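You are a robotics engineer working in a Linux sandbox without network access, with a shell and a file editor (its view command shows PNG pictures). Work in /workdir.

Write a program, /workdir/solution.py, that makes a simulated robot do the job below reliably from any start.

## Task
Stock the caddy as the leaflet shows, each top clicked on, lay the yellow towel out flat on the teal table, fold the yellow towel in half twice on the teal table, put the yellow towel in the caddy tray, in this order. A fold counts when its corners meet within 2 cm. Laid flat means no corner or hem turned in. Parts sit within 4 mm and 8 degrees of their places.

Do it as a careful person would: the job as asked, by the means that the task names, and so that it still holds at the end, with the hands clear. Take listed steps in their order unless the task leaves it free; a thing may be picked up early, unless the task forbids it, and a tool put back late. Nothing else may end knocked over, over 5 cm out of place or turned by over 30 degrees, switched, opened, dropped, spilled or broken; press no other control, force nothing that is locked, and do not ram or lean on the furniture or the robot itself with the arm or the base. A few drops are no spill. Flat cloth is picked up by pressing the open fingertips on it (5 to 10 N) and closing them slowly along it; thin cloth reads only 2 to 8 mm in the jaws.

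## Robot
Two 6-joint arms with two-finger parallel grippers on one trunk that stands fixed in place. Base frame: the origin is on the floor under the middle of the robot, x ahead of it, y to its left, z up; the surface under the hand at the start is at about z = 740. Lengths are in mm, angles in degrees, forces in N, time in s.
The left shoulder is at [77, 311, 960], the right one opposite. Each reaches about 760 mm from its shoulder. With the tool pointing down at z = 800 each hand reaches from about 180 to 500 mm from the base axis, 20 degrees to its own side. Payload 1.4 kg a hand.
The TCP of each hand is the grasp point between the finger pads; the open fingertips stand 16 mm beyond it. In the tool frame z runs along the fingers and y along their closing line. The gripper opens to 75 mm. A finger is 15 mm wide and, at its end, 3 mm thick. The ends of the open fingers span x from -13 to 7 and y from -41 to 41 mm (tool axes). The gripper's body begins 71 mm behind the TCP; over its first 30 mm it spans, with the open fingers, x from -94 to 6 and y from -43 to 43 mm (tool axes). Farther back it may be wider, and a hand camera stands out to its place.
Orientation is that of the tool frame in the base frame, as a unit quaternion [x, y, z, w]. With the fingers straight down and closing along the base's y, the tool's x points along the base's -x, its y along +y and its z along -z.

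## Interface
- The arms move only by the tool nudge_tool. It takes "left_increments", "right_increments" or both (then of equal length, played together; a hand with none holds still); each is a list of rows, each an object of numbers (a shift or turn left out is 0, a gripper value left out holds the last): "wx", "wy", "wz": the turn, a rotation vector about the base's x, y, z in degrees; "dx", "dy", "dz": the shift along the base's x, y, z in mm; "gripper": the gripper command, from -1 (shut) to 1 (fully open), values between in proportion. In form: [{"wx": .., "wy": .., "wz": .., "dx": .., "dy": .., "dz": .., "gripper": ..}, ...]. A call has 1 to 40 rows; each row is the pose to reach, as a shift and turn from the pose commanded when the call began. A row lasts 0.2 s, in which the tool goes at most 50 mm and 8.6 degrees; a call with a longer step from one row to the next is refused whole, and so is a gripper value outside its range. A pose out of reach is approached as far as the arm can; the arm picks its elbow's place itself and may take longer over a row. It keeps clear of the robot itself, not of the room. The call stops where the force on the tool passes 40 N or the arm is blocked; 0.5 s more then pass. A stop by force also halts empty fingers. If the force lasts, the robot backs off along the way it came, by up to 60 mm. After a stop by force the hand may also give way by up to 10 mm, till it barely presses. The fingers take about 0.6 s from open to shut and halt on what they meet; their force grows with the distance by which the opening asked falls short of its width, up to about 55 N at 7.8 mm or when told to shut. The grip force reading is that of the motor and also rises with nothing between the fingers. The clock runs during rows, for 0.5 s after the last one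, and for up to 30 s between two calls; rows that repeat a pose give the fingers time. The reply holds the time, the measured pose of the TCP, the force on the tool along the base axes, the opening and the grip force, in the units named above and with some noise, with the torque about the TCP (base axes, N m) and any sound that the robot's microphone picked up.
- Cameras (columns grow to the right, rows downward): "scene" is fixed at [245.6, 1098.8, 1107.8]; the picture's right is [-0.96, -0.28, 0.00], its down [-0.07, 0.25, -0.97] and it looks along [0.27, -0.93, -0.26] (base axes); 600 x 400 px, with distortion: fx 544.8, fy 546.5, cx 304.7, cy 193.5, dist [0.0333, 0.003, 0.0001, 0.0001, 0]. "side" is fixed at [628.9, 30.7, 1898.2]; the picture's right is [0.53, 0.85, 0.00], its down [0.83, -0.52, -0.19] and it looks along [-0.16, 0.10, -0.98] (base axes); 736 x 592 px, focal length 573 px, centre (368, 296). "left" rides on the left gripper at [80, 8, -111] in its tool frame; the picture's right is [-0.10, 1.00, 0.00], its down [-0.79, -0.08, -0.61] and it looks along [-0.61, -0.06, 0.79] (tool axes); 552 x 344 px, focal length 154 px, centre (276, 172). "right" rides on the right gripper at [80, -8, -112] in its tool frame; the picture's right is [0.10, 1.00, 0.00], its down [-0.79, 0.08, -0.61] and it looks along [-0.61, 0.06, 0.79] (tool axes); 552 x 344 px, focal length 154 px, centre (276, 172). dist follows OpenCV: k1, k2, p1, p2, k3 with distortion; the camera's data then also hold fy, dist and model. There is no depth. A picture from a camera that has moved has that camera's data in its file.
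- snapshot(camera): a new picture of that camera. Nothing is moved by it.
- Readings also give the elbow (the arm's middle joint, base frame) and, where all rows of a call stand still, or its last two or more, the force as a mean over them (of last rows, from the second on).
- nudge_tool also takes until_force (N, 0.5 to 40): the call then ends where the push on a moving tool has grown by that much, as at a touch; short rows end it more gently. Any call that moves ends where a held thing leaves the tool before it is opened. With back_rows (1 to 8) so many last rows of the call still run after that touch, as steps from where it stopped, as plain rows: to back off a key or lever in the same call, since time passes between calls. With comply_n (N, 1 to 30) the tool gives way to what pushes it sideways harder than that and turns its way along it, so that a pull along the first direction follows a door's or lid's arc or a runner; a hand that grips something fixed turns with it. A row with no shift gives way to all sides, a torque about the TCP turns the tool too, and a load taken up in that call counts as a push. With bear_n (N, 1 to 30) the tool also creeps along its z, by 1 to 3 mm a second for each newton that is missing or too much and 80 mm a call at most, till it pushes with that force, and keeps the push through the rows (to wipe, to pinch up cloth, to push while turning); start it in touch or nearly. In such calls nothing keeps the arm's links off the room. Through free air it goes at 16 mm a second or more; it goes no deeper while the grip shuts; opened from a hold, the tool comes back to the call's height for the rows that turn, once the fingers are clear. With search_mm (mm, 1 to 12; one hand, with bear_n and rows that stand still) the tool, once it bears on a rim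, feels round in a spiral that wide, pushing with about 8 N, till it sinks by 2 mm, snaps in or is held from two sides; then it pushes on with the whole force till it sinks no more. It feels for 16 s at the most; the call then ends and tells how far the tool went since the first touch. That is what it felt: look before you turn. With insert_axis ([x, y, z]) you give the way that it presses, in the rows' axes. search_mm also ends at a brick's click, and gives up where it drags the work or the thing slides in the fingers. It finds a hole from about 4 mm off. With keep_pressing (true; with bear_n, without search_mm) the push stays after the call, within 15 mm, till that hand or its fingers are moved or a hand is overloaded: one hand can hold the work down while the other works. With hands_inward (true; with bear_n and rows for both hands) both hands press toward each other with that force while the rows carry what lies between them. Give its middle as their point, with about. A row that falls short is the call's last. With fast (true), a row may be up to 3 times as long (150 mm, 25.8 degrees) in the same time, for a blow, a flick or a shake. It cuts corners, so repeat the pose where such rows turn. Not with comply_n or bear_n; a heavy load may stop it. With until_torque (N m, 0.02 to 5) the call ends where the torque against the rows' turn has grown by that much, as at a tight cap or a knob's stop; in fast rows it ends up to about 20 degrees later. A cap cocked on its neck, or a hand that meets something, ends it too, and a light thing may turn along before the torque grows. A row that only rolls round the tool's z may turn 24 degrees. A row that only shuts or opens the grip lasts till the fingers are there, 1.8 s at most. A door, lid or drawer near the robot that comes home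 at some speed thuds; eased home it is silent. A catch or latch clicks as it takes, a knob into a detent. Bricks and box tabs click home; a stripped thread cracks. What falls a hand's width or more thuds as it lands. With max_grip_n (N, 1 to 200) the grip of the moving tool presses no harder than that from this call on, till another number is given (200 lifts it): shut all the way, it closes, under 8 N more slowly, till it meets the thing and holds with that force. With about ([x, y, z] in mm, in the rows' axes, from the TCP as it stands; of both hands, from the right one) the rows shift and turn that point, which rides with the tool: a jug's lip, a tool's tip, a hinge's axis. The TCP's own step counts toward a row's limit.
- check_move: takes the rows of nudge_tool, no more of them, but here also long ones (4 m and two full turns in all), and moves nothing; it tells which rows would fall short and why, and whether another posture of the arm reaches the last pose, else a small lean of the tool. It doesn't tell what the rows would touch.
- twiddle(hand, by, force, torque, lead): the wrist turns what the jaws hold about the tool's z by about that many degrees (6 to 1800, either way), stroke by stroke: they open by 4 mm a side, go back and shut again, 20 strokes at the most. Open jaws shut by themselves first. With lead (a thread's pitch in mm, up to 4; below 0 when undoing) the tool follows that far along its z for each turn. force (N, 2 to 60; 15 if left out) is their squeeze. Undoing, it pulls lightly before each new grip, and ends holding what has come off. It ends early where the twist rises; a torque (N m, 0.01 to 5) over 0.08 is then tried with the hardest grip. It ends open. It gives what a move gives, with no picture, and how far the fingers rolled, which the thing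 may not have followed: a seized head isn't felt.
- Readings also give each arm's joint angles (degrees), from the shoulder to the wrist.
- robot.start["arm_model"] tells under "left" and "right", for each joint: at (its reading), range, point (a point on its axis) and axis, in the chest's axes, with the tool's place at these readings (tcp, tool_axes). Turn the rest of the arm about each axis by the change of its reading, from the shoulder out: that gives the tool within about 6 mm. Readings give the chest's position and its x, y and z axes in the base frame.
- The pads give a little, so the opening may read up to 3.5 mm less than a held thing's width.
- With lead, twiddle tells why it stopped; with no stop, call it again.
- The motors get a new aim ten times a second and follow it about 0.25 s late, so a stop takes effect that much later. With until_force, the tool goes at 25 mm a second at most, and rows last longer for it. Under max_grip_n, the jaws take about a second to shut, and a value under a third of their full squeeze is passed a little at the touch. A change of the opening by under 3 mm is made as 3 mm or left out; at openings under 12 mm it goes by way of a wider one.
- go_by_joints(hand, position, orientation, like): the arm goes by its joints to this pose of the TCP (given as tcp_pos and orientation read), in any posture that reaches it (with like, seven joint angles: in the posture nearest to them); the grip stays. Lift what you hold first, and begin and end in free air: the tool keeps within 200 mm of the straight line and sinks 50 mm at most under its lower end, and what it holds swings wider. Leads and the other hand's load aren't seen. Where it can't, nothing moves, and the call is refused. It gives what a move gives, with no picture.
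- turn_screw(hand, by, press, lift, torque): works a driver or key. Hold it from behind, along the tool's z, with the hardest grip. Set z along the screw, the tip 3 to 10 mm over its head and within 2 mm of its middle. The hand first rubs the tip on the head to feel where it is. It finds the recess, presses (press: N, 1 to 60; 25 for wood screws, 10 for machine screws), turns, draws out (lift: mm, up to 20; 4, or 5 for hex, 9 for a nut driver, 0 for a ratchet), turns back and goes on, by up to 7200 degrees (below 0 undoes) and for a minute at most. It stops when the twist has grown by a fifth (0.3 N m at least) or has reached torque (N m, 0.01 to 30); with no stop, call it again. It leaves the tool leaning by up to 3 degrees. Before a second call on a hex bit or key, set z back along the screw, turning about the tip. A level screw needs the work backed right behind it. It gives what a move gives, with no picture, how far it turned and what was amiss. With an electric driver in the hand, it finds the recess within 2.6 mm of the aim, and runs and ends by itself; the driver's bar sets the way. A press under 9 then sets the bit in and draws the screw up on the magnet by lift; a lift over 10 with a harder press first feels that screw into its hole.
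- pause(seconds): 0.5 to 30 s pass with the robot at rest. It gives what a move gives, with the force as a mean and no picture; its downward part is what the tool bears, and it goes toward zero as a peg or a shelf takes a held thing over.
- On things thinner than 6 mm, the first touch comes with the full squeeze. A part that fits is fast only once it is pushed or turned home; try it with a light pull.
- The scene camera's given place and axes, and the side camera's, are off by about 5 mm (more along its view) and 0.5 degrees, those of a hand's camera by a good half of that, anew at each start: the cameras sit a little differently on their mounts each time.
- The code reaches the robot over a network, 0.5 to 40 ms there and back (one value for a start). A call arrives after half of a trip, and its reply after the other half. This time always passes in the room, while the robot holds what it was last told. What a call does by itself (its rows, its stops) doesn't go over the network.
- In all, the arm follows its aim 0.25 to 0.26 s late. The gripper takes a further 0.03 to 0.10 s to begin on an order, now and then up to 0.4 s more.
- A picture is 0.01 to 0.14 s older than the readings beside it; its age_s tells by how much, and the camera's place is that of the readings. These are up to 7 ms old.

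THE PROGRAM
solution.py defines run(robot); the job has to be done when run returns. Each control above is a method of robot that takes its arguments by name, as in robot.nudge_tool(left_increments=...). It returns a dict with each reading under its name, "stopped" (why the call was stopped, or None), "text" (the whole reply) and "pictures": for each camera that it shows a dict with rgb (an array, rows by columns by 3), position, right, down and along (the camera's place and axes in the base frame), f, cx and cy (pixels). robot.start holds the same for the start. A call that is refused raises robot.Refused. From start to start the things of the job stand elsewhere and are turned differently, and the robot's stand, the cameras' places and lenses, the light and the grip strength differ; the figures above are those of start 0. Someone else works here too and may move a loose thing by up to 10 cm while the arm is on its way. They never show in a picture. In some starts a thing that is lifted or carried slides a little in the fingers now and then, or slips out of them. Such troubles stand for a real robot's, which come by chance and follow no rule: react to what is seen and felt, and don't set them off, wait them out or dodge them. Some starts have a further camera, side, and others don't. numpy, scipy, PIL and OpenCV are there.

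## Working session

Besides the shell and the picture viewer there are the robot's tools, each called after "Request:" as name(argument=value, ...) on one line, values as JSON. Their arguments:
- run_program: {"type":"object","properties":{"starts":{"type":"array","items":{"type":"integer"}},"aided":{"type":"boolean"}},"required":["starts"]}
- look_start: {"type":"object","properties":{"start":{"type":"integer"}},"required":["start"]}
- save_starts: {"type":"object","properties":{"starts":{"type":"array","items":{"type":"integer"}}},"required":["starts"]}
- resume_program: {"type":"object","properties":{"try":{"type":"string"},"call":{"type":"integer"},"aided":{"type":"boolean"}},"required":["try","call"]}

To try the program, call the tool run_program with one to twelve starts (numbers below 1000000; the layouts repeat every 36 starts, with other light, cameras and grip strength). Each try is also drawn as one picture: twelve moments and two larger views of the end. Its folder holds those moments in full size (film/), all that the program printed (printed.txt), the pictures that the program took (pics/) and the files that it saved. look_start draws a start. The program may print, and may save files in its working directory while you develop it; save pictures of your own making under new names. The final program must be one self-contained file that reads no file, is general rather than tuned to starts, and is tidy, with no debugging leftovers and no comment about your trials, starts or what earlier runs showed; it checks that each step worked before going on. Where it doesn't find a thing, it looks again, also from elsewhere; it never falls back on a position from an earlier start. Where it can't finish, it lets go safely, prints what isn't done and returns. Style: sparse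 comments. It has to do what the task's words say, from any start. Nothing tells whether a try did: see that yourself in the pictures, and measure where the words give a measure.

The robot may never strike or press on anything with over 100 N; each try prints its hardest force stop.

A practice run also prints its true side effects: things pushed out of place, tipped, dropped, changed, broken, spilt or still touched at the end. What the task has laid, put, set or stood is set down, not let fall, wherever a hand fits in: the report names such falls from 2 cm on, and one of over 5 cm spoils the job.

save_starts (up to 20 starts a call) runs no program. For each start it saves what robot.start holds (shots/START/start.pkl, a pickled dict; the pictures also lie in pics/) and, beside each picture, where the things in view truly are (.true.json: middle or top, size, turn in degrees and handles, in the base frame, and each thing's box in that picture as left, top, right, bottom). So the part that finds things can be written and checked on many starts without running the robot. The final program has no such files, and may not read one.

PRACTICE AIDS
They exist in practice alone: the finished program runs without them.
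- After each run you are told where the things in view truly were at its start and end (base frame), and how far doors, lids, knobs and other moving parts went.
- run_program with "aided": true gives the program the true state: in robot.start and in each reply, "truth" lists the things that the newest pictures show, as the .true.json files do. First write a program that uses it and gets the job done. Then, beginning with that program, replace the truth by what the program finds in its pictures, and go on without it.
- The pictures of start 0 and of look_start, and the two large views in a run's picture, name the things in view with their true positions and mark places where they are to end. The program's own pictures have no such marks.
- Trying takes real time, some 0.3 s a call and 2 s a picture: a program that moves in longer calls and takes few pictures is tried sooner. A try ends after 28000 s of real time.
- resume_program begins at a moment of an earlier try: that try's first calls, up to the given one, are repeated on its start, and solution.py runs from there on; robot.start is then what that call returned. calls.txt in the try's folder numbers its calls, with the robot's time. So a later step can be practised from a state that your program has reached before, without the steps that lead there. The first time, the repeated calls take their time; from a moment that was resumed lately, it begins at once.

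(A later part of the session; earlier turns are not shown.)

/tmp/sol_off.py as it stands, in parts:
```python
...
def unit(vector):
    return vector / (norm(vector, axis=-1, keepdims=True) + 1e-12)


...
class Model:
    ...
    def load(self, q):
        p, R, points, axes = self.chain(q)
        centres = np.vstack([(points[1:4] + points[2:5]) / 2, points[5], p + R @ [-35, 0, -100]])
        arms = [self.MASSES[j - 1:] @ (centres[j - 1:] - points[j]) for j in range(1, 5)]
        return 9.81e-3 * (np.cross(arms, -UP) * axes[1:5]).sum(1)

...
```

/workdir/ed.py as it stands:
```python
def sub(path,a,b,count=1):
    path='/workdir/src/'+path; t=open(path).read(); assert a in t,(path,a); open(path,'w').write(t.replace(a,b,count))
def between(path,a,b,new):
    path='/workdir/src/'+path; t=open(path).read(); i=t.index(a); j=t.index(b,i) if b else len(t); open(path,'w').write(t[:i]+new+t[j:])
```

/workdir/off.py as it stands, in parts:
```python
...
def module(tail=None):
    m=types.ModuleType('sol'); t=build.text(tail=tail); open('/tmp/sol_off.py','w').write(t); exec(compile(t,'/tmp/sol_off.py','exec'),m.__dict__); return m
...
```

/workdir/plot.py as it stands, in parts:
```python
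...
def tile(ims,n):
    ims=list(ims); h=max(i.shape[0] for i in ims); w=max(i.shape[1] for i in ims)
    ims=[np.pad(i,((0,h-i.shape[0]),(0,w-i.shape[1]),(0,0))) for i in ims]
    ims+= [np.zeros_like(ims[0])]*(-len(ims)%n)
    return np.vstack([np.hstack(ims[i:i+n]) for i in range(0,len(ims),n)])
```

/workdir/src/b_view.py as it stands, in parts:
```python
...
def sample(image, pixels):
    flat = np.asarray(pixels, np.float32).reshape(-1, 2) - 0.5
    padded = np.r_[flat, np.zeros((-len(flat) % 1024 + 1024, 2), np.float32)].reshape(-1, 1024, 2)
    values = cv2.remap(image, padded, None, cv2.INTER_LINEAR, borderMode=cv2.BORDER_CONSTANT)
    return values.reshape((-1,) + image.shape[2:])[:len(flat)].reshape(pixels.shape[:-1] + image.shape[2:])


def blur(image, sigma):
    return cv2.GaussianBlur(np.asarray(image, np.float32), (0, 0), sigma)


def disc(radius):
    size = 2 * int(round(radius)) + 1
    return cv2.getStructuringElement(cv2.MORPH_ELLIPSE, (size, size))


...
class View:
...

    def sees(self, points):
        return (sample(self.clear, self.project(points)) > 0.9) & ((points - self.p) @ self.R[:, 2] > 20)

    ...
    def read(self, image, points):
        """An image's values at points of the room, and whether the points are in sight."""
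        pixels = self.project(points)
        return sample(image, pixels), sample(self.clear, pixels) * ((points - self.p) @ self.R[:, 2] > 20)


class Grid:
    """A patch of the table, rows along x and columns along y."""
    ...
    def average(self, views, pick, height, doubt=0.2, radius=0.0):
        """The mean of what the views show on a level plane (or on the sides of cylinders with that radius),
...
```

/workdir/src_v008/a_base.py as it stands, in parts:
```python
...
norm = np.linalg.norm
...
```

```bash
cd /workdir && ls runs/003_start0 runs/004_start10 runs/005_start18 runs/006_start1 runs/006_start1/film; ls v | head -100; cat runs/006_start1/printed.txt | head -60; cat dev.py | head -80
```

```text
runs/003_start0:
calls.txt
film
film.png
pics
printed.txt
solution.py

runs/004_start10:
calls.txt
film
film.png
log.pkl
pics
printed.txt
solution.py

runs/005_start18:
calls.txt
film
film.png
log.pkl
out.txt
pics
printed.txt
solution.py

runs/006_start1:
calls.txt
film
film.png
log.pkl
pics
printed.txt
rec.pkl
solution.py

runs/006_start1/film:
00_0s.png
01_5s.png
02_17s.png
03_22s.png
04_34s.png
05_40s.png
06_52s.png
07_57s.png
08_68s.png
09_74s.png
10_88s.png
11_89s.png
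a.png
all_scene0.png
all_scene1.png
all_side0.png
all_side1.png
lag.png
time: 87.9
left_tcp_pos: [365.2, 305.9, 767.7]
left_orientation: [-0.008, 0.983, 0.0, 0.184]
left_contact_force: [0.6, -0.1, 1.2]
left_ft_torque: [0.03, 0.03, -0.01]
left_grip_width: 0.0
left_gripper_force: 0.2
left_joint angles: [-1.2, 19.4, 0.0, 137.4, 2.1, 89.8, -0.2]
left_elbow: [168.1, 302.1, 1209.1]
right_tcp_pos: [329.9, -330.4, 999.3]
right_orientation: [0.0, 0.996, -0.003, 0.087]
right_contact_force: [0.7, -0.2, -0.2]
right_ft_torque: [-0.01, 0.02, 0.0]
right_grip_width: 75.0
right_gripper_force: 0.1
right_joint angles: [-6.0, 0.3, 0.0, 98.9, 70.7, 89.2, -5.8]
right_elbow: [80.9, -302.1, 1224.0]
left joints allow a turn about the tool's z of: [120.0, -120.0]
chest position: [0.0, 0.1, 959.8]
chest axes: [[1.0, 0.0, 0.0], [0.0, 1.0, 0.0], [0.0, 0.0, 1.0]]
stops so far: 5, the hardest at 62 N
stopped in row 14 (left hand): the force on the tool changed by as much as was asked; the commanded pose now lies on the row's line, as far along as the tool got
import time, pickle, numpy as np
from kin import *
class Arm:
    def __init__(s,bot,name):
        s.bot=bot; s.name=name
        s.kin=Kin(bot.robot.start['arm_model'][name],np.array([0,0,960.])) if 'arm_model' in bot.robot.start else Kin(pickle.load(open('/workdir/shots/0/start.pkl','rb'))['arm_model'][name],np.array([0,0,960.]))
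        s.base=np.array([60,300 if name=='left' else -300.])
        s.cp,s.cR=s.p,s.R
    def get(s,k): return s.bot.r[s.name+'_'+k]
    @property
    def p(s): return np.array(s.get('tcp_pos'))
    @property
    def R(s): return Rot.from_quat(s.get('orientation')).as_matrix()
    @property
    def q(s): return np.radians(np.array(s.get('joint angles'))[[0,1,3,4,5,6]])
    @property
    def f(s): return np.array(s.get('contact_force'))
    @property
    def w(s): return s.get('grip_width')
    def radial(s,p): return np.degrees(np.arctan2(p[1]-s.base[1],p[0]-s.base[0]))
    def rows(s,p,R,step=40,n=None,grip=None,hold=0):
        d=np.array(p,float)-s.cp; w=np.degrees(logr(R@s.cR.T))
        n=n or max(1,int(np.ceil(max(np.linalg.norm(d)/step,np.linalg.norm(w)/8))))
        out=[]
        for t in list(np.arange(1,n+1)/n)+[1]*hold:
            r=dict(zip(('dx','dy','dz','wx','wy','wz'),map(float,np.r_[d,w]*t)))
            if grip is not None: r['gripper']=grip
            out.append(r)
        return out
    def move(s,p=None,R=None,step=40,n=None,grip=None,hold=0,**kw):
        p=s.cp if p is None else np.array(p,float); R=s.cR if R is None else R
        r=s.bot.call('nudge_tool',**{s.name+'_increments':s.rows(p,R,step,n,grip,hold)},**kw)
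        if r['stopped'] or 'bear_n' in kw: s.cp,s.cR=s.p,s.R
        else: s.cp,s.cR=p,R
        return r
    def snap(s,tag=''): return s.bot.snap(s.name,tag)
class Bot:
    def __init__(s,robot):
        s.robot=robot; s.r=dict(robot.start); s.log=[]; s.n=0; s.t0=time.time()
        s.L=Arm(s,'left'); s.Rt=Arm(s,'right')
    def call(s,name,**kw):
        r=getattr(s.robot,name)(**kw); s.n+=1
        s.r.update({k:v for k,v in r.items() if k!='pictures'})
        s.last=r
        return r
    def snap(s,cam,tag=''):
        r=s.call('snapshot',camera=cam); p=r['pictures'][cam]
        s.log.append(dict(cam=cam,tag=tag,pic={k:v for k,v in p.items()},r={k:v for k,v in s.r.items() if k not in('pictures','text')},n=s.n))
        return p
    def truth(s,name):
        for t in s.r['truth']:
            if t['name']==name: return t
    def save(s): pickle.dump(s.log,open('log.pkl','wb'))
def g_of(w): return float(np.clip(2*w/75-1,-1,1))
def pinch(b,arm,xy,yaw,width=45,tilt=0,force=7,z=740,log=print):
    R=tool(yaw,tilt,arm.radial(xy)); ax=R[:,2]
    tip=np.array([xy[0],xy[1],z]); p=tip-16*ax
    arm.move(p+[0,0,90],R,grip=g_of(width)); arm.move(p+[0,0,14],R,step=25)
    rows=[{'gripper':g_of(width)}]*8
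    r=b.call('nudge_tool',**{arm.name+'_increments':rows},bear_n=force,insert_axis=[0,0,-1])
    log('press',r['stopped'],arm.p,arm.f,r['time'])
    rows=[{'gripper':g_of(w)} for w in np.linspace(width,0,10)]+[{'gripper':-1}]*2
    r=b.call('nudge_tool',**{arm.name+'_increments':rows},bear_n=force,insert_axis=[0,0,-1])
    log('shut',r['stopped'],arm.p,arm.f,arm.w,arm.get('gripper_force'),r['time'])
    arm.cp,arm.cR=arm.p,R
```

```bash
cd /workdir && python3 - <<'E'
import json,glob
for s in range(0,36):
    fs=glob.glob(f'shots/{s}/**/*.true.json',recursive=True)
    t=None
    for f in fs:
        d=json.load(open(f))
        L=d if isinstance(d,list) else d.get('things',d)
        for x in L:
            if x['name']=='yellow towel': t=x
    if s<2: print(t)
    print(s,t and [round(v) for v in t['centre']], t and [[round(a) for a in c] for c in t['own_corners']], t and t.get('top_z'))
E
```

```text
{'name': 'yellow towel', 'centre': [484.0, -262.0, 760.0], 'corners': [[422.0, -404.0, 757.0], [452.0, -407.0, 764.0], [572.0, -196.0, 743.0], [487.0, -99.0, 752.0]], 'top_z': 805.0, 'own_corners': [[474.0, -260.0, 742.0], [427.0, -414.0, 764.0], [571.0, -333.0, 761.0], [520.0, -117.0, 743.0]], 'lies_open': 0.36, 'box': [0, 180, 116, 220]}
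0 [484, -262, 760] [[474, -260, 742], [427, -414, 764], [571, -333, 761], [520, -117, 743]] 805.0
{'name': 'yellow towel', 'centre': [350.0, -308.0, 762.0], 'corners': [[233.0, -405.0, 755.0], [319.0, -415.0, 749.0], [450.0, -238.0, 746.0], [428.0, -173.0, 743.0]], 'top_z': 806.0, 'own_corners': [[354.0, -295.0, 743.0], [233.0, -405.0, 755.0], [391.0, -390.0, 783.0], [445.0, -209.0, 744.0]], 'lies_open': 0.29, 'box': [0, 97, 172, 180]}
1 [350, -308, 762] [[354, -295, 743], [233, -405, 755], [391, -390, 783], [445, -209, 744]] 806.0
2 [450, -425, 761] [[450, -418, 742], [383, -529, 764], [519, -501, 770], [494, -282, 743]] 805.0
3 [334, -258, 761] [[336, -256, 742], [286, -397, 743], [429, -332, 753], [367, -108, 743]] 808.0
4 [506, -260, 758] [[504, -254, 743], [470, -413, 743], [637, -328, 743], [534, -105, 743]] 804.0
5 [450, -236, 762] [[446, -222, 743], [428, -378, 743], [548, -271, 767], [436, -70, 743]] 805.0
6 [368, -283, 760] [[370, -282, 743], [299, -427, 746], [451, -365, 743], [419, -139, 743]] 809.0
7 [475, -224, 761] [[482, -222, 743], [380, -344, 743], [544, -301, 782], [561, -113, 743]] 811.0
8 [407, -285, 760] [[408, -284, 743], [322, -419, 743], [527, -295, 746], [468, -142, 743]] 803.0
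9 [455, -324, 760] [[453, -326, 743], [416, -478, 743], [571, -379, 752], [475, -164, 743]] 805.0
10 [469, -229, 761] [[468, -217, 743], [388, -346, 744], [532, -311, 770], [536, -61, 743]] 808.0
11 [365, -273, 759] [[356, -273, 742], [321, -438, 743], [492, -321, 743], [410, -124, 743]] 805.0
12 [386, -383, 762] [[391, -398, 743], [283, -458, 751], [387, -489, 755], [499, -285, 743]] 808.0
13 [349, -399, 760] [[350, -399, 742], [284, -537, 743], [421, -486, 743], [407, -257, 743]] 809.0
14 [429, -271, 761] [[432, -257, 743], [319, -378, 754], [476, -350, 765], [493, -146, 743]] 804.0
15 [350, -427, 763] [[351, -413, 743], [307, -553, 746], [431, -504, 765], [407, -286, 743]] 811.0
16 [318, -357, 762] [[331, -357, 743], [188, -435, 747], [326, -441, 777], [425, -268, 743]] 808.0
17 [395, -421, 761] [[405, -428, 743], [266, -507, 754], [412, -507, 771], [499, -327, 743]] 805.0
18 [474, -172, 759] [[467, -170, 742], [414, -322, 743], [565, -242, 748], [512, -24, 743]] 805.0
19 [413, -294, 761] [[423, -293, 743], [308, -403, 752], [439, -377, 760], [486, -168, 743]] 806.0
20 [371, -170, 762] [[376, -167, 743], [265, -285, 747], [395, -251, 784], [464, -53, 743]] 805.0
21 [394, -241, 764] [[408, -244, 743], [299, -301, 743], [415, -325, 779], [492, -97, 743]] 806.0
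22 [380, -392, 763] [[392, -392, 743], [316, -500, 750], [433, -476, 764], [470, -283, 743]] 809.0
23 [363, -288, 762] [[365, -273, 742], [317, -401, 756], [443, -370, 751], [401, -136, 743]] 807.0
24 [487, -283, 760] [[486, -272, 743], [460, -428, 743], [599, -345, 743], [503, -123, 743]] 808.0
25 [410, -303, 760] [[412, -305, 743], [325, -437, 750], [526, -318, 745], [471, -161, 743]] 804.0
26 [513, -270, 761] [[522, -277, 743], [383, -359, 754], [535, -354, 780], [614, -173, 743]] 806.0
27 [555, -204, 761] [[564, -210, 743], [430, -293, 753], [583, -288, 780], [653, -107, 743]] 810.0
28 [548, -212, 762] [[556, -207, 743], [444, -322, 751], [592, -291, 788], [632, -101, 743]] 809.0
29 [458, -290, 759] [[455, -294, 743], [433, -448, 752], [589, -343, 743], [480, -135, 743]] 804.0
30 [356, -255, 761] [[359, -258, 743], [312, -403, 743], [435, -331, 743], [401, -117, 743]] 810.0
31 [323, -349, 761] [[326, -344, 743], [270, -481, 743], [421, -440, 744], [375, -201, 743]] 808.0
32 [445, -342, 760] [[441, -343, 743], [398, -489, 743], [572, -398, 743], [475, -194, 743]] 806.0
33 [387, -390, 764] [[395, -380, 743], [287, -489, 743], [416, -470, 776], [474, -279, 743]] 806.0
34 [411, -215, 759] [[407, -215, 742], [379, -375, 743], [519, -268, 754], [417, -52, 743]] 804.0
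35 [523, -221, 762] [[528, -207, 743], [418, -327, 751], [547, -302, 760], [599, -101, 743]] 806.0
```

View /workdir/runs/005_start18/film.png

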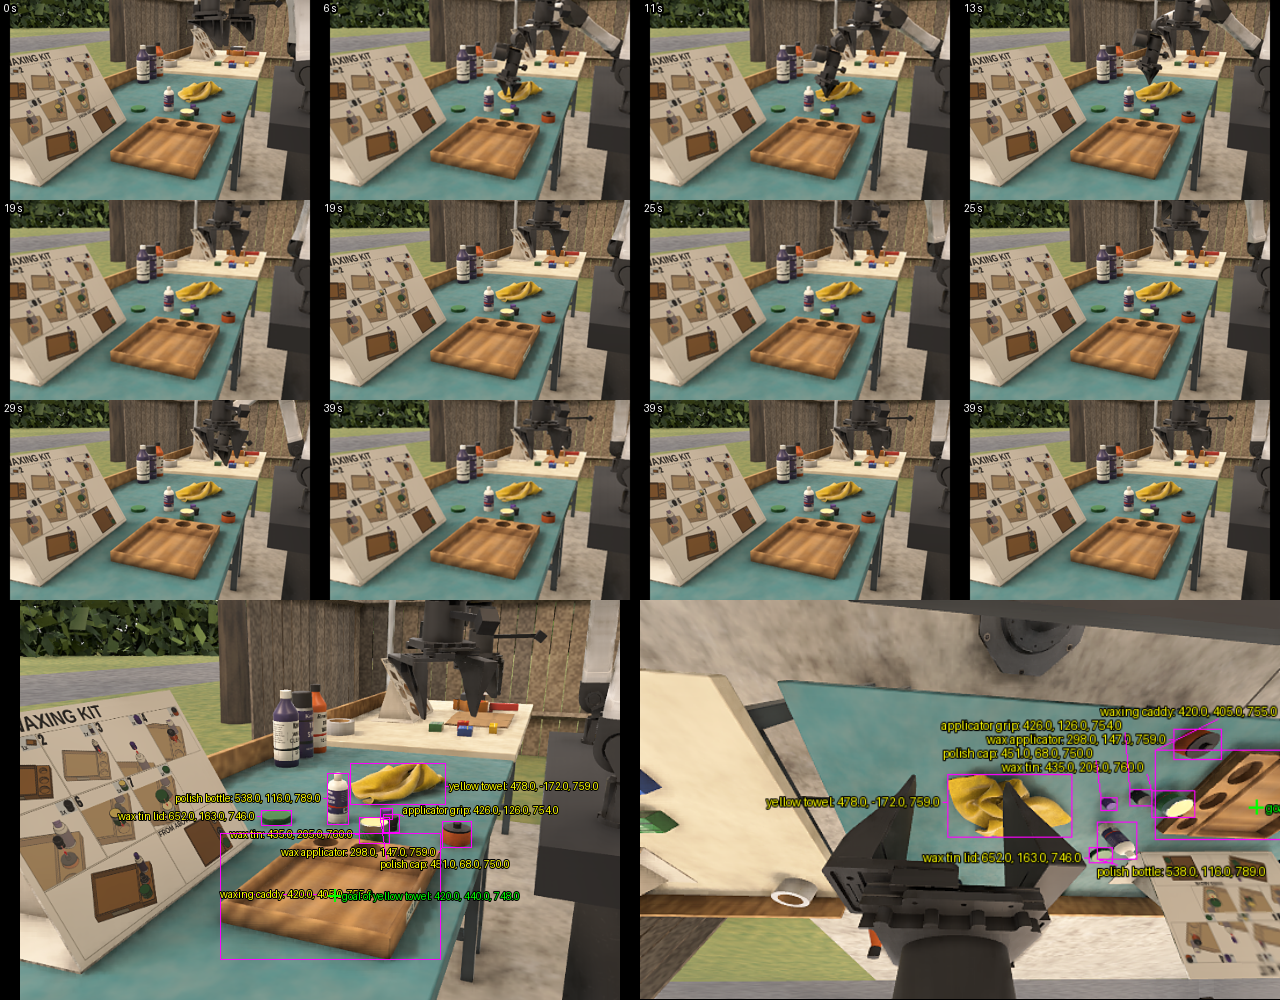

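View /workdir/v/all_side0.png

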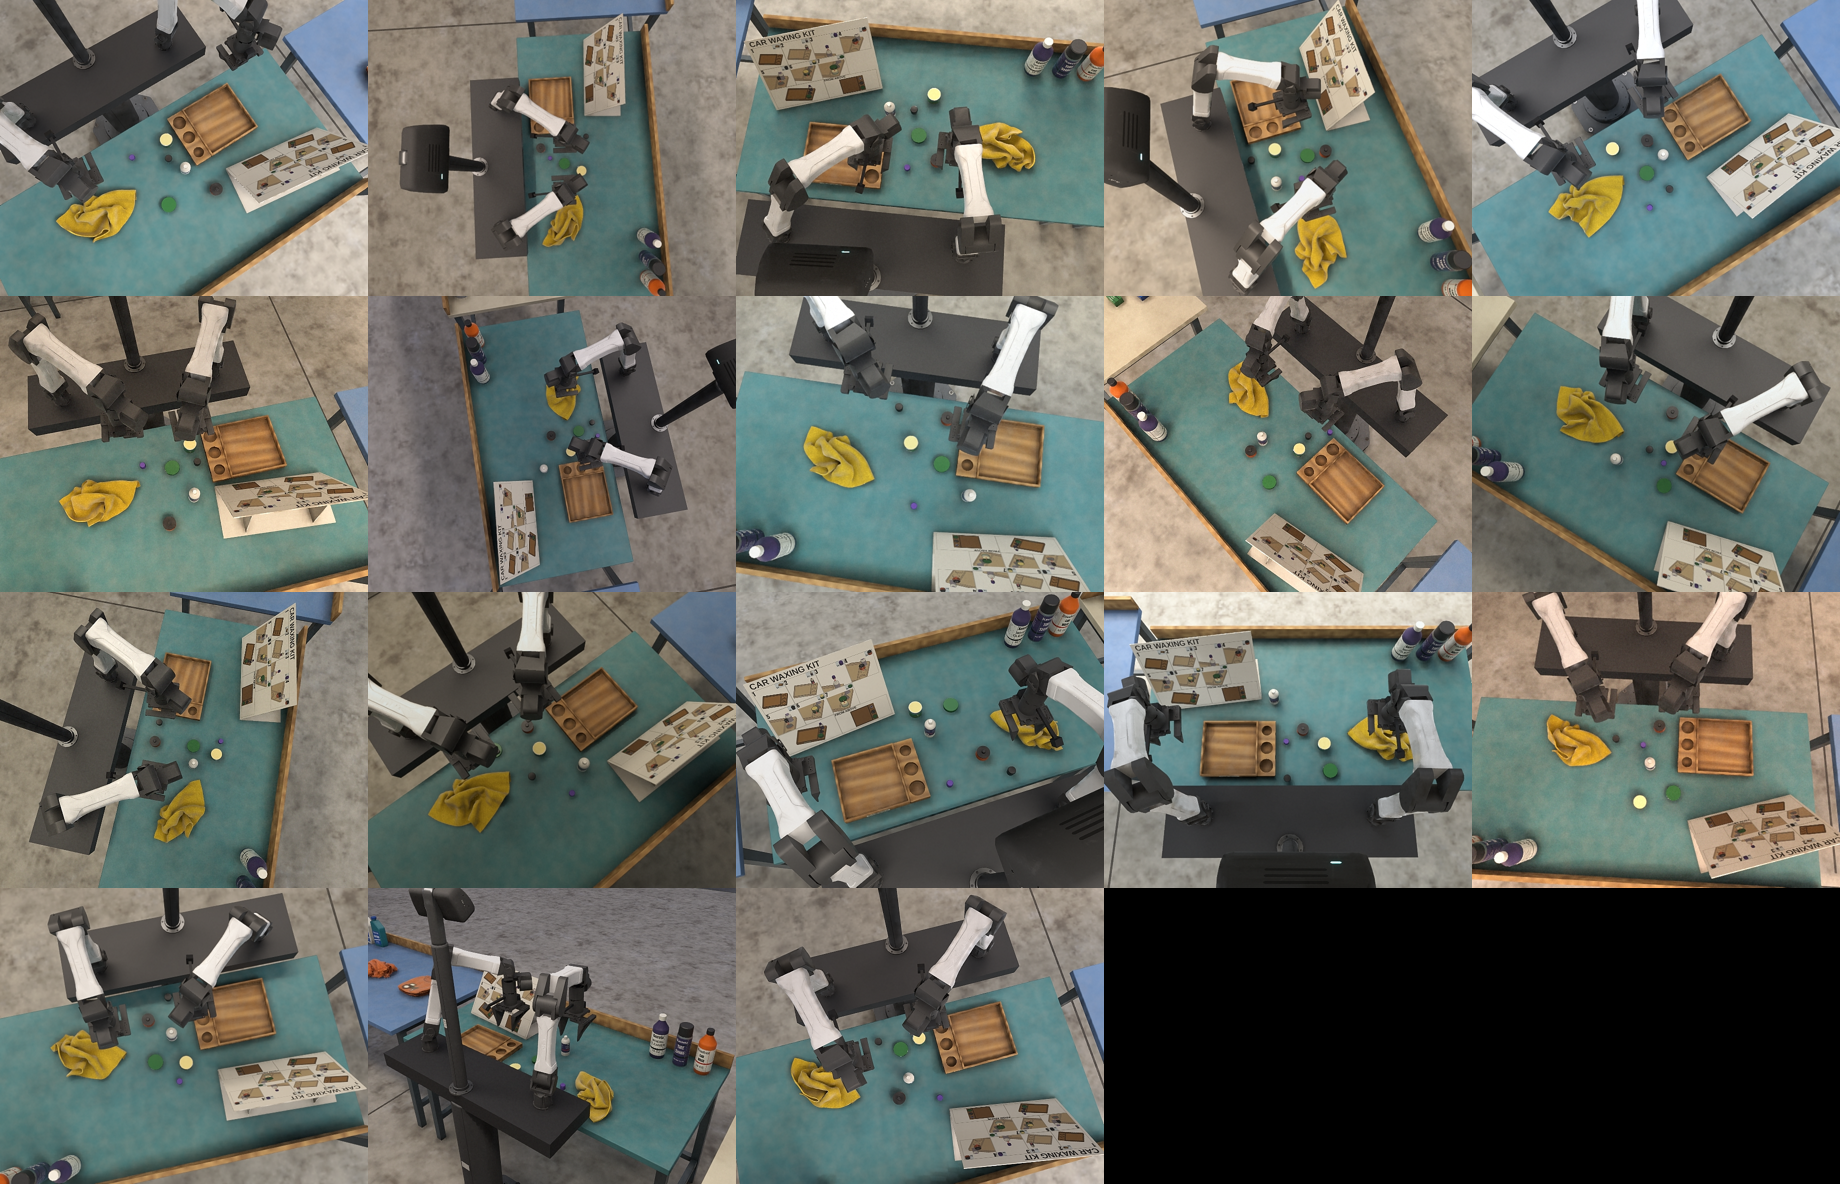

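```bash
cd /workdir && ls runs/00[345]*/pics | head -120; for r in runs/003_start0 runs/004_start6 runs/004_start10 runs/005_start20 runs/005_start35; do echo $r; grep -n "pinch\|def run" $r/solution.py | head -5; head -c 600 $r/printed.txt; done
```

```text
runs/003_start0/pics:
000_left.json
000_left.png
000_right.json
000_right.png
000_scene.json
000_scene.png
000_side.json
000_side.png
002_left.json
002_left.png
007_left.json
007_left.png
008_side.json
008_side.png

runs/004_start10/pics:
000_left.json
000_left.png
000_right.json
000_right.png
000_scene.json
000_scene.png
000_side.json
000_side.png
003_left.json
003_left.png
006_left.json
006_left.png
008_left.json
008_left.png
011_left.json
011_left.png
013_left.json
013_left.png
015_left.json
015_left.png
018_left.json
018_left.png
022_left.json
022_left.png
024_left.json
024_left.png
027_left.json
027_left.png
028_side.json
028_side.png
029_scene.json
029_scene.png
031_left.json
031_left.png
033_left.json
033_left.png
036_left.json
036_left.png
038_left.json
038_left.png
041_left.json
041_left.png
045_left.json
045_left.png
047_left.json
047_left.png
050_left.json
050_left.png
052_left.json
052_left.png
054_left.json
054_left.png
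055_side.json
055_side.png
056_scene.json
056_scene.png
058_left.json
058_left.png
060_left.json
060_left.png
064_left.json
064_left.png
067_left.json
067_left.png
069_left.json
069_left.png
072_left.json
072_left.png
074_left.json
074_left.png
076_left.json
076_left.png
079_left.json
079_left.png
081_left.json
081_left.png
084_left.json
084_left.png
088_left.json
088_left.png
089_side.json
089_side.png
090_scene.json
090_scene.png
092_left.json
092_left.png
094_left.json
094_left.png
098_right.json
098_right.png
100_right.json
100_right.png
103_right.json
103_right.png
105_right.json
105_right.png
107_right.json
107_right.png
109_right.json
109_right.png
113_right.json
113_right.png
116_right.json
runs/003_start0
5:def run(robot):
/workdir/runs/003_start0 ['.link', 'solution.py', 'printed.txt', 'pics'] 3.13.15 (main, Aug  5 2026, 12:25:43) [GCC 15.3.0] 2
['Refused', 'start']
nudge 2.6437783241271973 time: 1.8
left_tcp_pos: [325.7, 276.9, 964.0]
left_orientation: [0.0, 1.0, 0.001, 0.0]
left_contact_force: [-3.7, 1.3, -1.5]
left_ft_torque: [-0.03, -0.05, -0.07]
left_grip_width: 74.9
left_gripper_force: 0.1
left_joint angles: [4.3, 8.5, 0.0, 99.1, 72.4, 90.1, 4.3]
left_elbow: [118.9, 295.9, 1220.9]
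right_tcp_pos: [345.6, -190.2, 963.7]
right_orientation: [0.0, 1.0, 0.003, -0.001]
right_contact_force: [-0.5, -0.1, -1.0]
rigruns/004_start6
3:def run(robot):
left 0 None [1.1 2.  2.6] [ 0.3 -0.2  0.1] [-1.9 -1.3  0. ]
left 1 None [-1.   1.1  0.9] [ 0.1 -0.2  0.3] [-1.7  1.3 -0.2]
left 2 None [1.4 0.2 0.4] [ 0.6 -0.2 -0.1] [ 1.8 -0.9  0.9]
left 3 None [-0.8 -0.1 -0.9] [-0.4  0.1  0.3] [0.3 0.2 0.1]
left 4 None [-2.2 -0.2  1.8] [-0.  -0.1  0. ] [-2.3  1.8 -1.4]
left 5 None [-0.  -0.5  0.1] [-0.   0.1  0.3] [ 1.3 -0.6 -0.1]
left 6 None [-1.1  0.5  0.5] [ 0.2 -0.3 -0.2] [-2.2  1.1 -0.8]
left 7 None [ 0.6 -0.7 -1.9] [ 0.2 -0.1 -0. ] [ 1.4 -0.1  0.4]
left 8 None [-0.6  2.9  0.2] [ 0.1 -0.   0.4] [-0.6  0.8 -1.1]
left 9 None [-0.9  0.4 -0. ] [ 0.3 -0.1 -0runs/004_start10
3:def run(robot):
left 0 None [-0.2 -0.6 -1.2] [-0.1  0.3 -0.2] [-1.7 -0.7 -0.3]
left 1 None [-0.4  0.6 -1.6] [0.1 0.6 0.2] [1.8 0.1 0.6]
left 2 None [ 0.8 -0.3  1.4] [ 0.3 -0.3 -0.4] [-1.8 -0.5  0.4]
left 3 None [-0.8 -0.7 -1.9] [-0.1  0.7  0.3] [-0.1  0.3 -1.2]
left 4 None [-0.6 -0.7 -0.2] [-0.   0.3 -0.3] [-4.2  2.4 -1.6]
left 5 None [ 1.  -1.1 -0.3] [-0.2  0.1  0.1] [ 0.8 -0.6  1.8]
left 6 None [-0.1  0.4  0.1] [-0.1 -0.4 -0.4] [-1.9  0.7 -1.9]
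left 7 None [0.5 0.6 0.3] [ 0.  -0.1 -0.2] [4.8 0.5 1.5]
left 8 None [-1.3  0.4 -0.9] [0.  0.3 0. ] [-0.3  1.  -2. ]
left 9 None [-0.9  0.2 -0.6] [-0.   0.  -0.4] [-runs/005_start20
3:def run(robot):
16:        pinch(b,R,xy,yaw,35,15,log=log); R.snap('pinched'); look('pinched')
runs/005_start35
3:def run(robot):
16:        pinch(b,R,xy,yaw,35,15,log=log); R.snap('pinched'); look('pinched')
```

View /workdir/runs/005_start20/film.png

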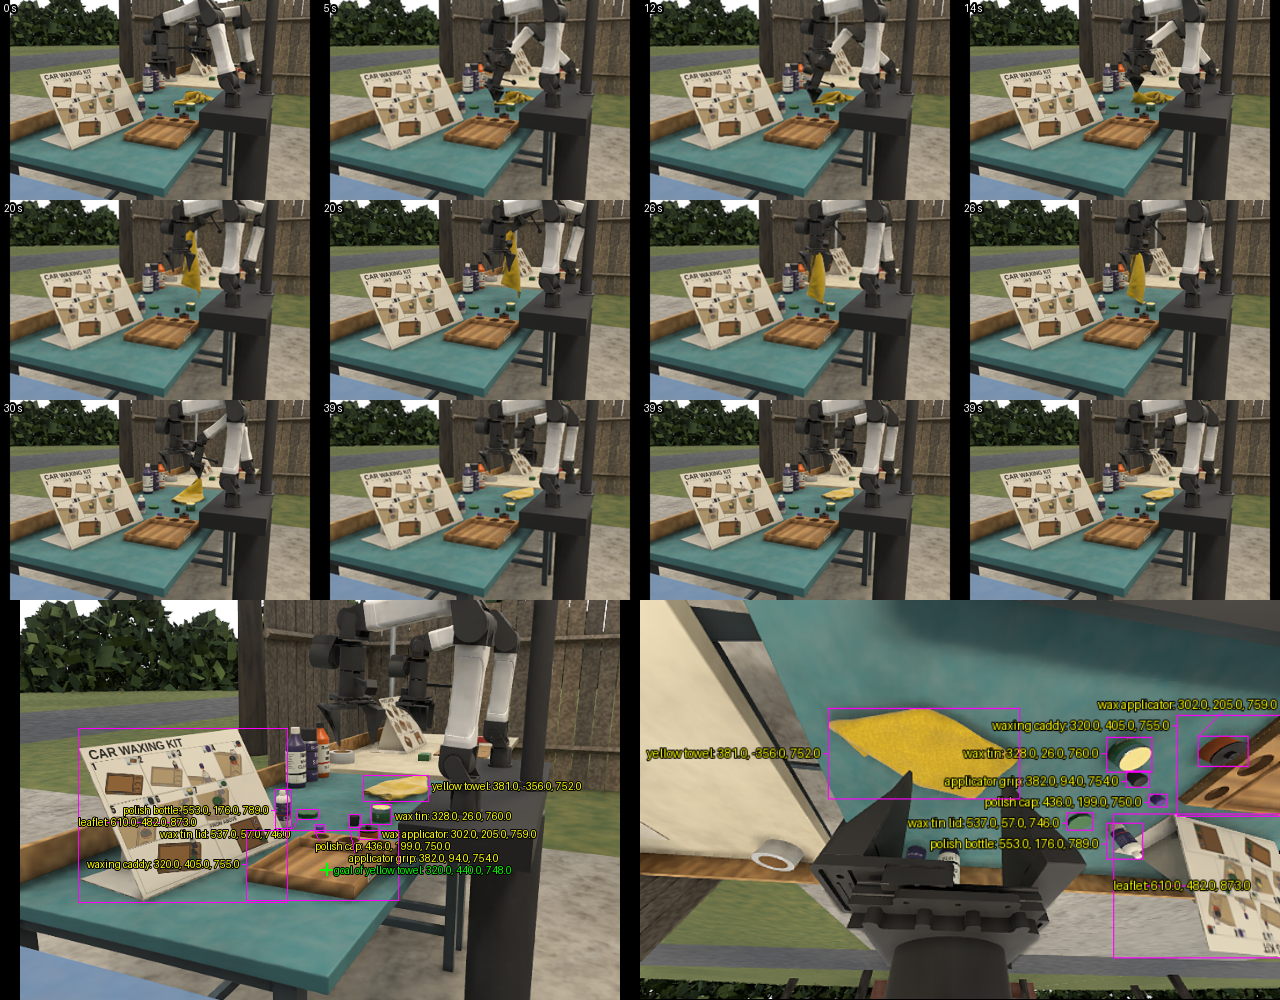

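```bash
cd /workdir && ls runs/005_start20/pics/*.png; cat runs/005_start20/out.txt | head -30; python3 - <<'E'
import cv2,glob,numpy as np
from plot import tile
fs=sorted(glob.glob('runs/005_start20/pics/*right.png'))[:6]
cv2.imwrite('v/a.png',tile([cv2.resize(cv2.imread(f),None,fx=1.5,fy=1.5,interpolation=cv2.INTER_CUBIC) for f in fs],2))
print(fs)
E
```

```text
runs/005_start20/pics/000_left.png
runs/005_start20/pics/000_right.png
runs/005_start20/pics/000_scene.png
runs/005_start20/pics/000_side.png
runs/005_start20/pics/008_right.png
runs/005_start20/pics/009_scene.png
runs/005_start20/pics/010_side.png
runs/005_start20/pics/012_right.png
runs/005_start20/pics/013_scene.png
runs/005_start20/pics/014_side.png
runs/005_start20/pics/018_scene.png
runs/005_start20/pics/019_side.png
runs/005_start20/pics/021_left.png
runs/005_start20/pics/022_right.png
runs/005_start20/pics/027_scene.png
runs/005_start20/pics/028_side.png
runs/005_start20/pics/030_scene.png
runs/005_start20/pics/031_side.png
runs/005_start20/pics/033_scene.png
runs/005_start20/pics/034_side.png
runs/005_start20/pics/040_scene.png
runs/005_start20/pics/041_side.png
runs/005_start20/pics/042_right.png
corner [464. -53. 743.] 51.519801751656985 30.48554225244282 | real 2
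press None [449.4 -70.6 760.3] [-5.5 -3.8  7. ] 7.4 | real 22
shut None [459.9 -65.8 757.3] [-2.7 -3.4  9.7] 2.7 58.8 12.1 | real 54
pinched {'name': 'yellow towel', 'centre': [379.0, -168.0, 760.0], 'corners': [[268.0, -284.0, 758.0], [428.0, -258.0, 760.0], [474.0, -49.0, 742.0], [458.0, -28.0, 743.0]], 'top_z': 803.0, 'own_corners': [[376.0, -167.0, 743.0], [268.0, -284.0, 758.0], [428.0, -258.0, 760.0], [474.0, -49.0, 742.0]], 'lies_open': 0.32} 2.7 | real 62
up100 {'name': 'yellow towel', 'centre': [379.0, -167.0, 765.0], 'corners': [[268.0, -284.0, 758.0], [435.0, -257.0, 758.0], [473.0, -41.0, 760.0], [457.0, -39.0, 782.0]], 'top_z': 819.0, 'own_corners': [[376.0, -167.0, 743.0], [268.0, -284.0, 758.0], [435.0, -257.0, 758.0], [473.0, -41.0, 760.0]], 'lies_open': 0.31} 2.7 | real 76
None [ 388.8 -185.2 1160.3] [-0.3  0.7 -1.3] | real 92
hang {'name': 'yellow towel', 'centre': [390.0, -178.0, 962.0], 'corners': [[326.0, -140.0, 812.0], [380.0, -251.0, 819.0], [455.0, -197.0, 905.0], [420.0, -102.0, 940.0]], 'top_z': 1169.0, 'own_corners': [[397.0, -195.0, 844.0], [350.0, -209.0, 755.0], [420.0, -102.0, 940.0], [446.0, -148.0, 1123.0]], 'lies_open': 0.13} 2.7 | real 104
touch {'name': 'yellow towel', 'centre': [460.0, -123.0, 900.0], 'corners': [[448.0, -197.0, 793.0], [507.0, -184.0, 841.0], [514.0, -77.0, 791.0], [407.0, -51.0, 755.0]], 'top_z': 1102.0, 'own_corners': [[458.0, -149.0, 782.0], [409.0, -139.0, 744.0], [514.0, -81.0, 869.0], [515.0, -92.0, 1054.0]], 'lies_open': 0.13} 2.7 | real 134
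half {'name': 'yellow towel', 'centre': [413.0, -225.0, 766.0], 'corners': [[360.0, -321.0, 791.0], [412.0, -346.0, 802.0], [491.0, -100.0, 753.0], [379.0, -62.0, 753.0]], 'top_z': 865.0, 'own_corners': [[435.0, -154.0, 749.0], [409.0, -139.0, 743.0], [493.0, -242.0, 746.0], [437.0, -320.0, 820.0]], 'lies_open': 0.33} 2.7 | real 148
down {'name': 'yellow towel', 'centre': [381.0, -357.0, 752.0], 'corners': [[342.0, -524.0, 744.0], [370.0, -529.0, 742.0], [480.0, -251.0, 754.0], [364.0, -180.0, 751.0]], 'top_z': 768.0, 'own_corners': [[405.0, -264.0, 749.0], [379.0, -249.0, 743.0], [458.0, -368.0, 752.0], [405.0, -482.0, 745.0]], 'lies_open': 0.38} 2.7 | real 164
laid {'name': 'yellow towel', 'centre': [381.0, -356.0, 752.0], 'corners': [[332.0, -518.0, 756.0], [351.0, -533.0, 750.0], [480.0, -252.0, 754.0], [364.0, -180.0, 750.0]], 'top_z': 774.0, 'own_corners': [[405.0, -264.0, 749.0], [378.0, -249.0, 743.0], [459.0, -367.0, 752.0], [404.0, -492.0, 743.0]], 'lies_open': 0.38} 74.7 | real 179
['runs/005_start20/pics/000_right.png', 'runs/005_start20/pics/008_right.png', 'runs/005_start20/pics/012_right.png', 'runs/005_start20/pics/022_right.png', 'runs/005_start20/pics/042_right.png']
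```

View /workdir/v/a.png

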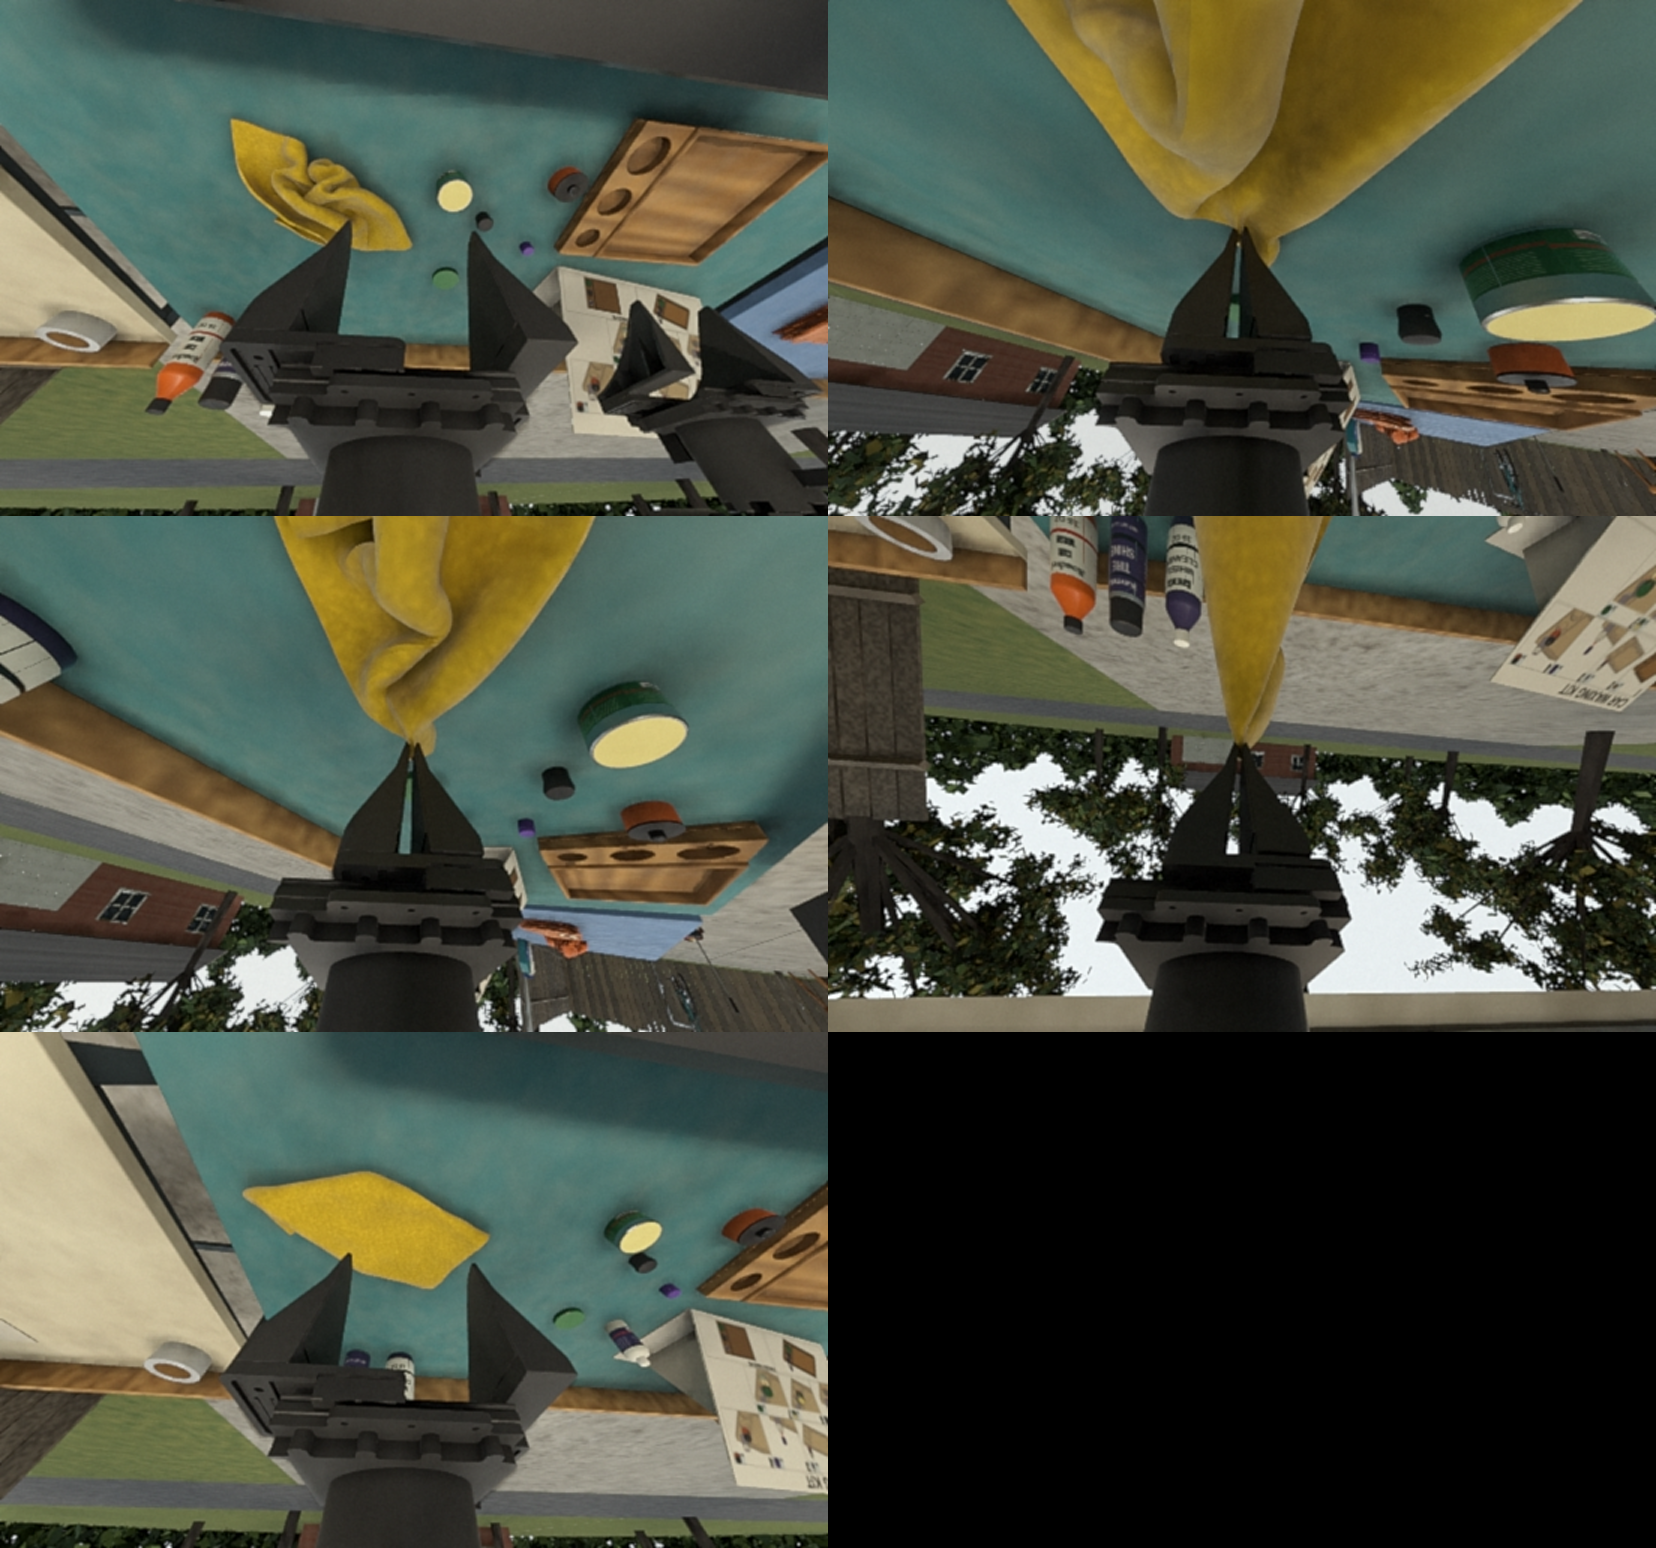

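```bash
cd /workdir && ls cache; cat samples.py | head -30; python3 - <<'E'
import re
L=open('layout.txt').read()
import ast
for m in re.finditer(r'waxing caddy (\[.*?\])',L): print(ast.literal_eval(m.group(1))[:2],end=' ')
E
which gcc cc clang g++ tcc; python3 -c "import numba" 2>&1 | tail -1
```

```text
007_start15.pkl
007_start2.pkl
007_start20.pkl
007_start24.pkl
007_start28.pkl
007_start3.pkl
007_start32.pkl
008_start18.pkl
008_start22.pkl
008_start27.pkl
008_start4.pkl
009_start0.pkl
009_start101.pkl
009_start102.pkl
009_start103.pkl
009_start104.pkl
009_start105.pkl
009_start106.pkl
009_start107.pkl
009_start108.pkl
009_start109.pkl
009_start110.pkl
009_start3.pkl
from off import *
from plot import tile
def load(m,run):
    start,S=pickle.load(open(f'/tmp/S_{run}.pkl','rb'))
    for s in S:
        M=m.Model(start,s['side']); v=s['view']; M.errors=v['errors']; M.fingers=v['fingers']
        view=m.View(M,v['q'],v['opening'],dict(f=v['f'],cx=v['c'][0],cy=v['c'][1],rgb=cv2.imdecode(v['rgb'],1)))
        view.play=v['play']; view.place()
        yield s,view
def crop(view,pts_list,centre,half=55,k=3,text=''):
    c=np.int32(centre); im=np.clip(view.rgb,0,255).astype(np.uint8)[...,::-1]
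    im=np.pad(im,((half,half),(half,half),(0,0)))[c[1]:c[1]+2*half,c[0]:c[0]+2*half]
    im=cv2.resize(im,None,fx=k,fy=k,interpolation=cv2.INTER_CUBIC)
    for pts,col in pts_list:
        for p in pts: cv2.circle(im,tuple(np.int32((p-c+half)*k)),1,col,-1)
    cv2.putText(im,text,(2,12),0,0.42,(255,255,255),1); return im
[420.0, 305.0] [320.0, 305.0] [370.0, 155.0] [320.0, 355.0] [470.0, 305.0] [370.0, 355.0] [370.0, 255.0] [370.0, 355.0] [420.0, 305.0] [370.0, 255.0] [370.0, 355.0] [370.0, 305.0] [370.0, 205.0] [320.0, 205.0] [420.0, 305.0] [320.0, 155.0] [320.0, 255.0] [370.0, 205.0] [420.0, 405.0] [420.0, 305.0] [320.0, 405.0] [420.0, 305.0] [420.0, 155.0] [320.0, 305.0] [420.0, 305.0] [370.0, 305.0] [420.0, 305.0] [470.0, 355.0] [470.0, 355.0] [420.0, 305.0] [320.0, 305.0] [320.0, 255.0] [420.0, 255.0] [420.0, 205.0] [370.0, 355.0] [420.0, 355.0] ModuleNotFoundError: No module named 'numba'which: no gcc in (/usr/local/sbin:/usr/local/bin:/usr/sbin:/usr/bin:/sbin:/bin)
which: no cc in (/usr/local/sbin:/usr/local/bin:/usr/sbin:/usr/bin:/sbin:/bin)
which: no clang in (/usr/local/sbin:/usr/local/bin:/usr/sbin:/usr/bin:/sbin:/bin)
which: no g++ in (/usr/local/sbin:/usr/local/bin:/usr/sbin:/usr/bin:/sbin:/bin)
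which: no tcc in (/usr/local/sbin:/usr/local/bin:/usr/sbin:/usr/bin:/sbin:/bin)
```

```bash
cd /workdir && cat > src/h_shape.py <<'E'


class Shape:
    """The towel's outline on the table, pieced together from several views."""

    SIDE = 300.0
    STEP = 2.0

    def __init__(self, views, grid, height=3.0):
        self.grid, points = grid, grid.points(height)
        total, weight, bare = 0.0, 1e-4, 0.0
        for view in views:
            warm = np.clip(0.5 + 2.5 * (np.exp(view.red) - np.exp(view.blue) - 0.1), 0, 1)
            known = cv2.dilate(np.maximum(view.teal, view.cloth()), disc(1))
            values, seen = view.read(np.dstack([warm * known, known, cv2.erode(view.teal, disc(2))]), points)
            offset = view.p - points
            trust = seen * (300 * offset[..., 2] / (offset ** 2).sum(2)) ** 4
            total, weight = total + trust * values[..., 0], weight + trust * values[..., 1]
            bare = np.maximum(bare, values[..., 2] * (trust > 0.01))
        self.known = weight > 0.01
        self.cover = blur(total / weight * (1 - bare) * self.known, 0.7)
        count, labels, stats, _ = cv2.connectedComponentsWithStats(np.uint8(self.cover > 0.5))
        self.mask = np.zeros(labels.shape, np.uint8)
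        self.area, self.outline = 0.0, np.zeros((0, 2))
        if count > 1:
            contours = cv2.findContours(np.uint8(labels == 1 + np.argmax(stats[1:, 4])), cv2.RETR_EXTERNAL,
                                        cv2.CHAIN_APPROX_NONE)[0]
            cv2.drawContours(self.mask, contours, 0, 1, -1)
            self.area = self.mask.sum() * grid.step ** 2
            self.outline = self.trace(contours[0][:, 0, ::-1] * grid.step + grid.low)

    def trace(self, cells):
        """The outline, anticlockwise and evenly spaced."""
        if cv2.contourArea(np.float32(cells), True) < 0:
            cells = cells[::-1]
        smooth = sum(np.roll(cells, k, 0) for k in range(-2, 3)) / 5
        along = unit(np.roll(smooth, -1, 0) - np.roll(smooth, 1, 0))
        outward = np.c_[along[:, 1], -along[:, 0]]
        offsets = np.arange(-4, 5.1, 0.5)
        cover = sample(self.cover, self.grid.cells(smooth[:, None] + offsets[:, None] * outward[:, None]) + 0.5)
        points = smooth + (offsets[0] - 0.25 + 0.5 * (cover > 0.5).sum(1))[:, None] * outward
        points = np.r_[points, points[:1]]
        length = np.r_[0, np.cumsum(norm(np.diff(points, axis=0), axis=1))]
        stations = np.arange(0, length[-1], self.STEP)
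        return np.c_[np.interp(stations, length, points[:, 0]), np.interp(stations, length, points[:, 1])]
E
python3 - <<'E'
from ed import *
sub('b_view.py','''    def sees(self, points):''','''    def cloth(self):
        return np.float32((self.red > -0.12) & (self.blue < -0.3) & (self.red < -0.08 - 0.4 * self.blue))

    def sees(self, points):''')
E
cat > t33.py <<'E'
from surveys import *
from plot import tile
m=module(); ims=[]
for run in ['009_start0','009_start3','009_start101','009_start102','009_start103','009_start104','009_start105','009_start106']:
    d,V=load(m,run); t=d['truth']['yellow towel']; off=np.r_[d['caddy'][:2]-d['truth']['waxing caddy']['centre'][:2]]
    c=np.array(t['centre'][:2])+off; g=m.Grid(c-220,c+220,2)
    s=m.Shape(V,g)
    rgb=g.average(V,lambda v:v.rgb,3,0.001)[0]
    im=cv2.resize(np.uint8(np.clip(rgb,0,255))[...,::-1],None,fx=2,fy=2); im[cv2.resize(np.uint8(s.known),None,fx=2,fy=2)==0]//=3
    for p in s.outline: cv2.circle(im,tuple(np.int32((g.cells(p)+.5)*2)),0,(0,0,255),-1)
    for k,p in enumerate(t['own_corners']):
        q=tuple(np.int32((g.cells(p[:2]+off)+.5)*2)); cv2.circle(im,q,3,(255,0,0),1); cv2.putText(im,'%d:%d'%(k,p[2]-740),q,0,.4,(255,255,255))
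    ims.append(im)
cv2.imwrite('v/a.png',tile(ims,4))
E
python3 t33.py
```

```text
(no output)
```

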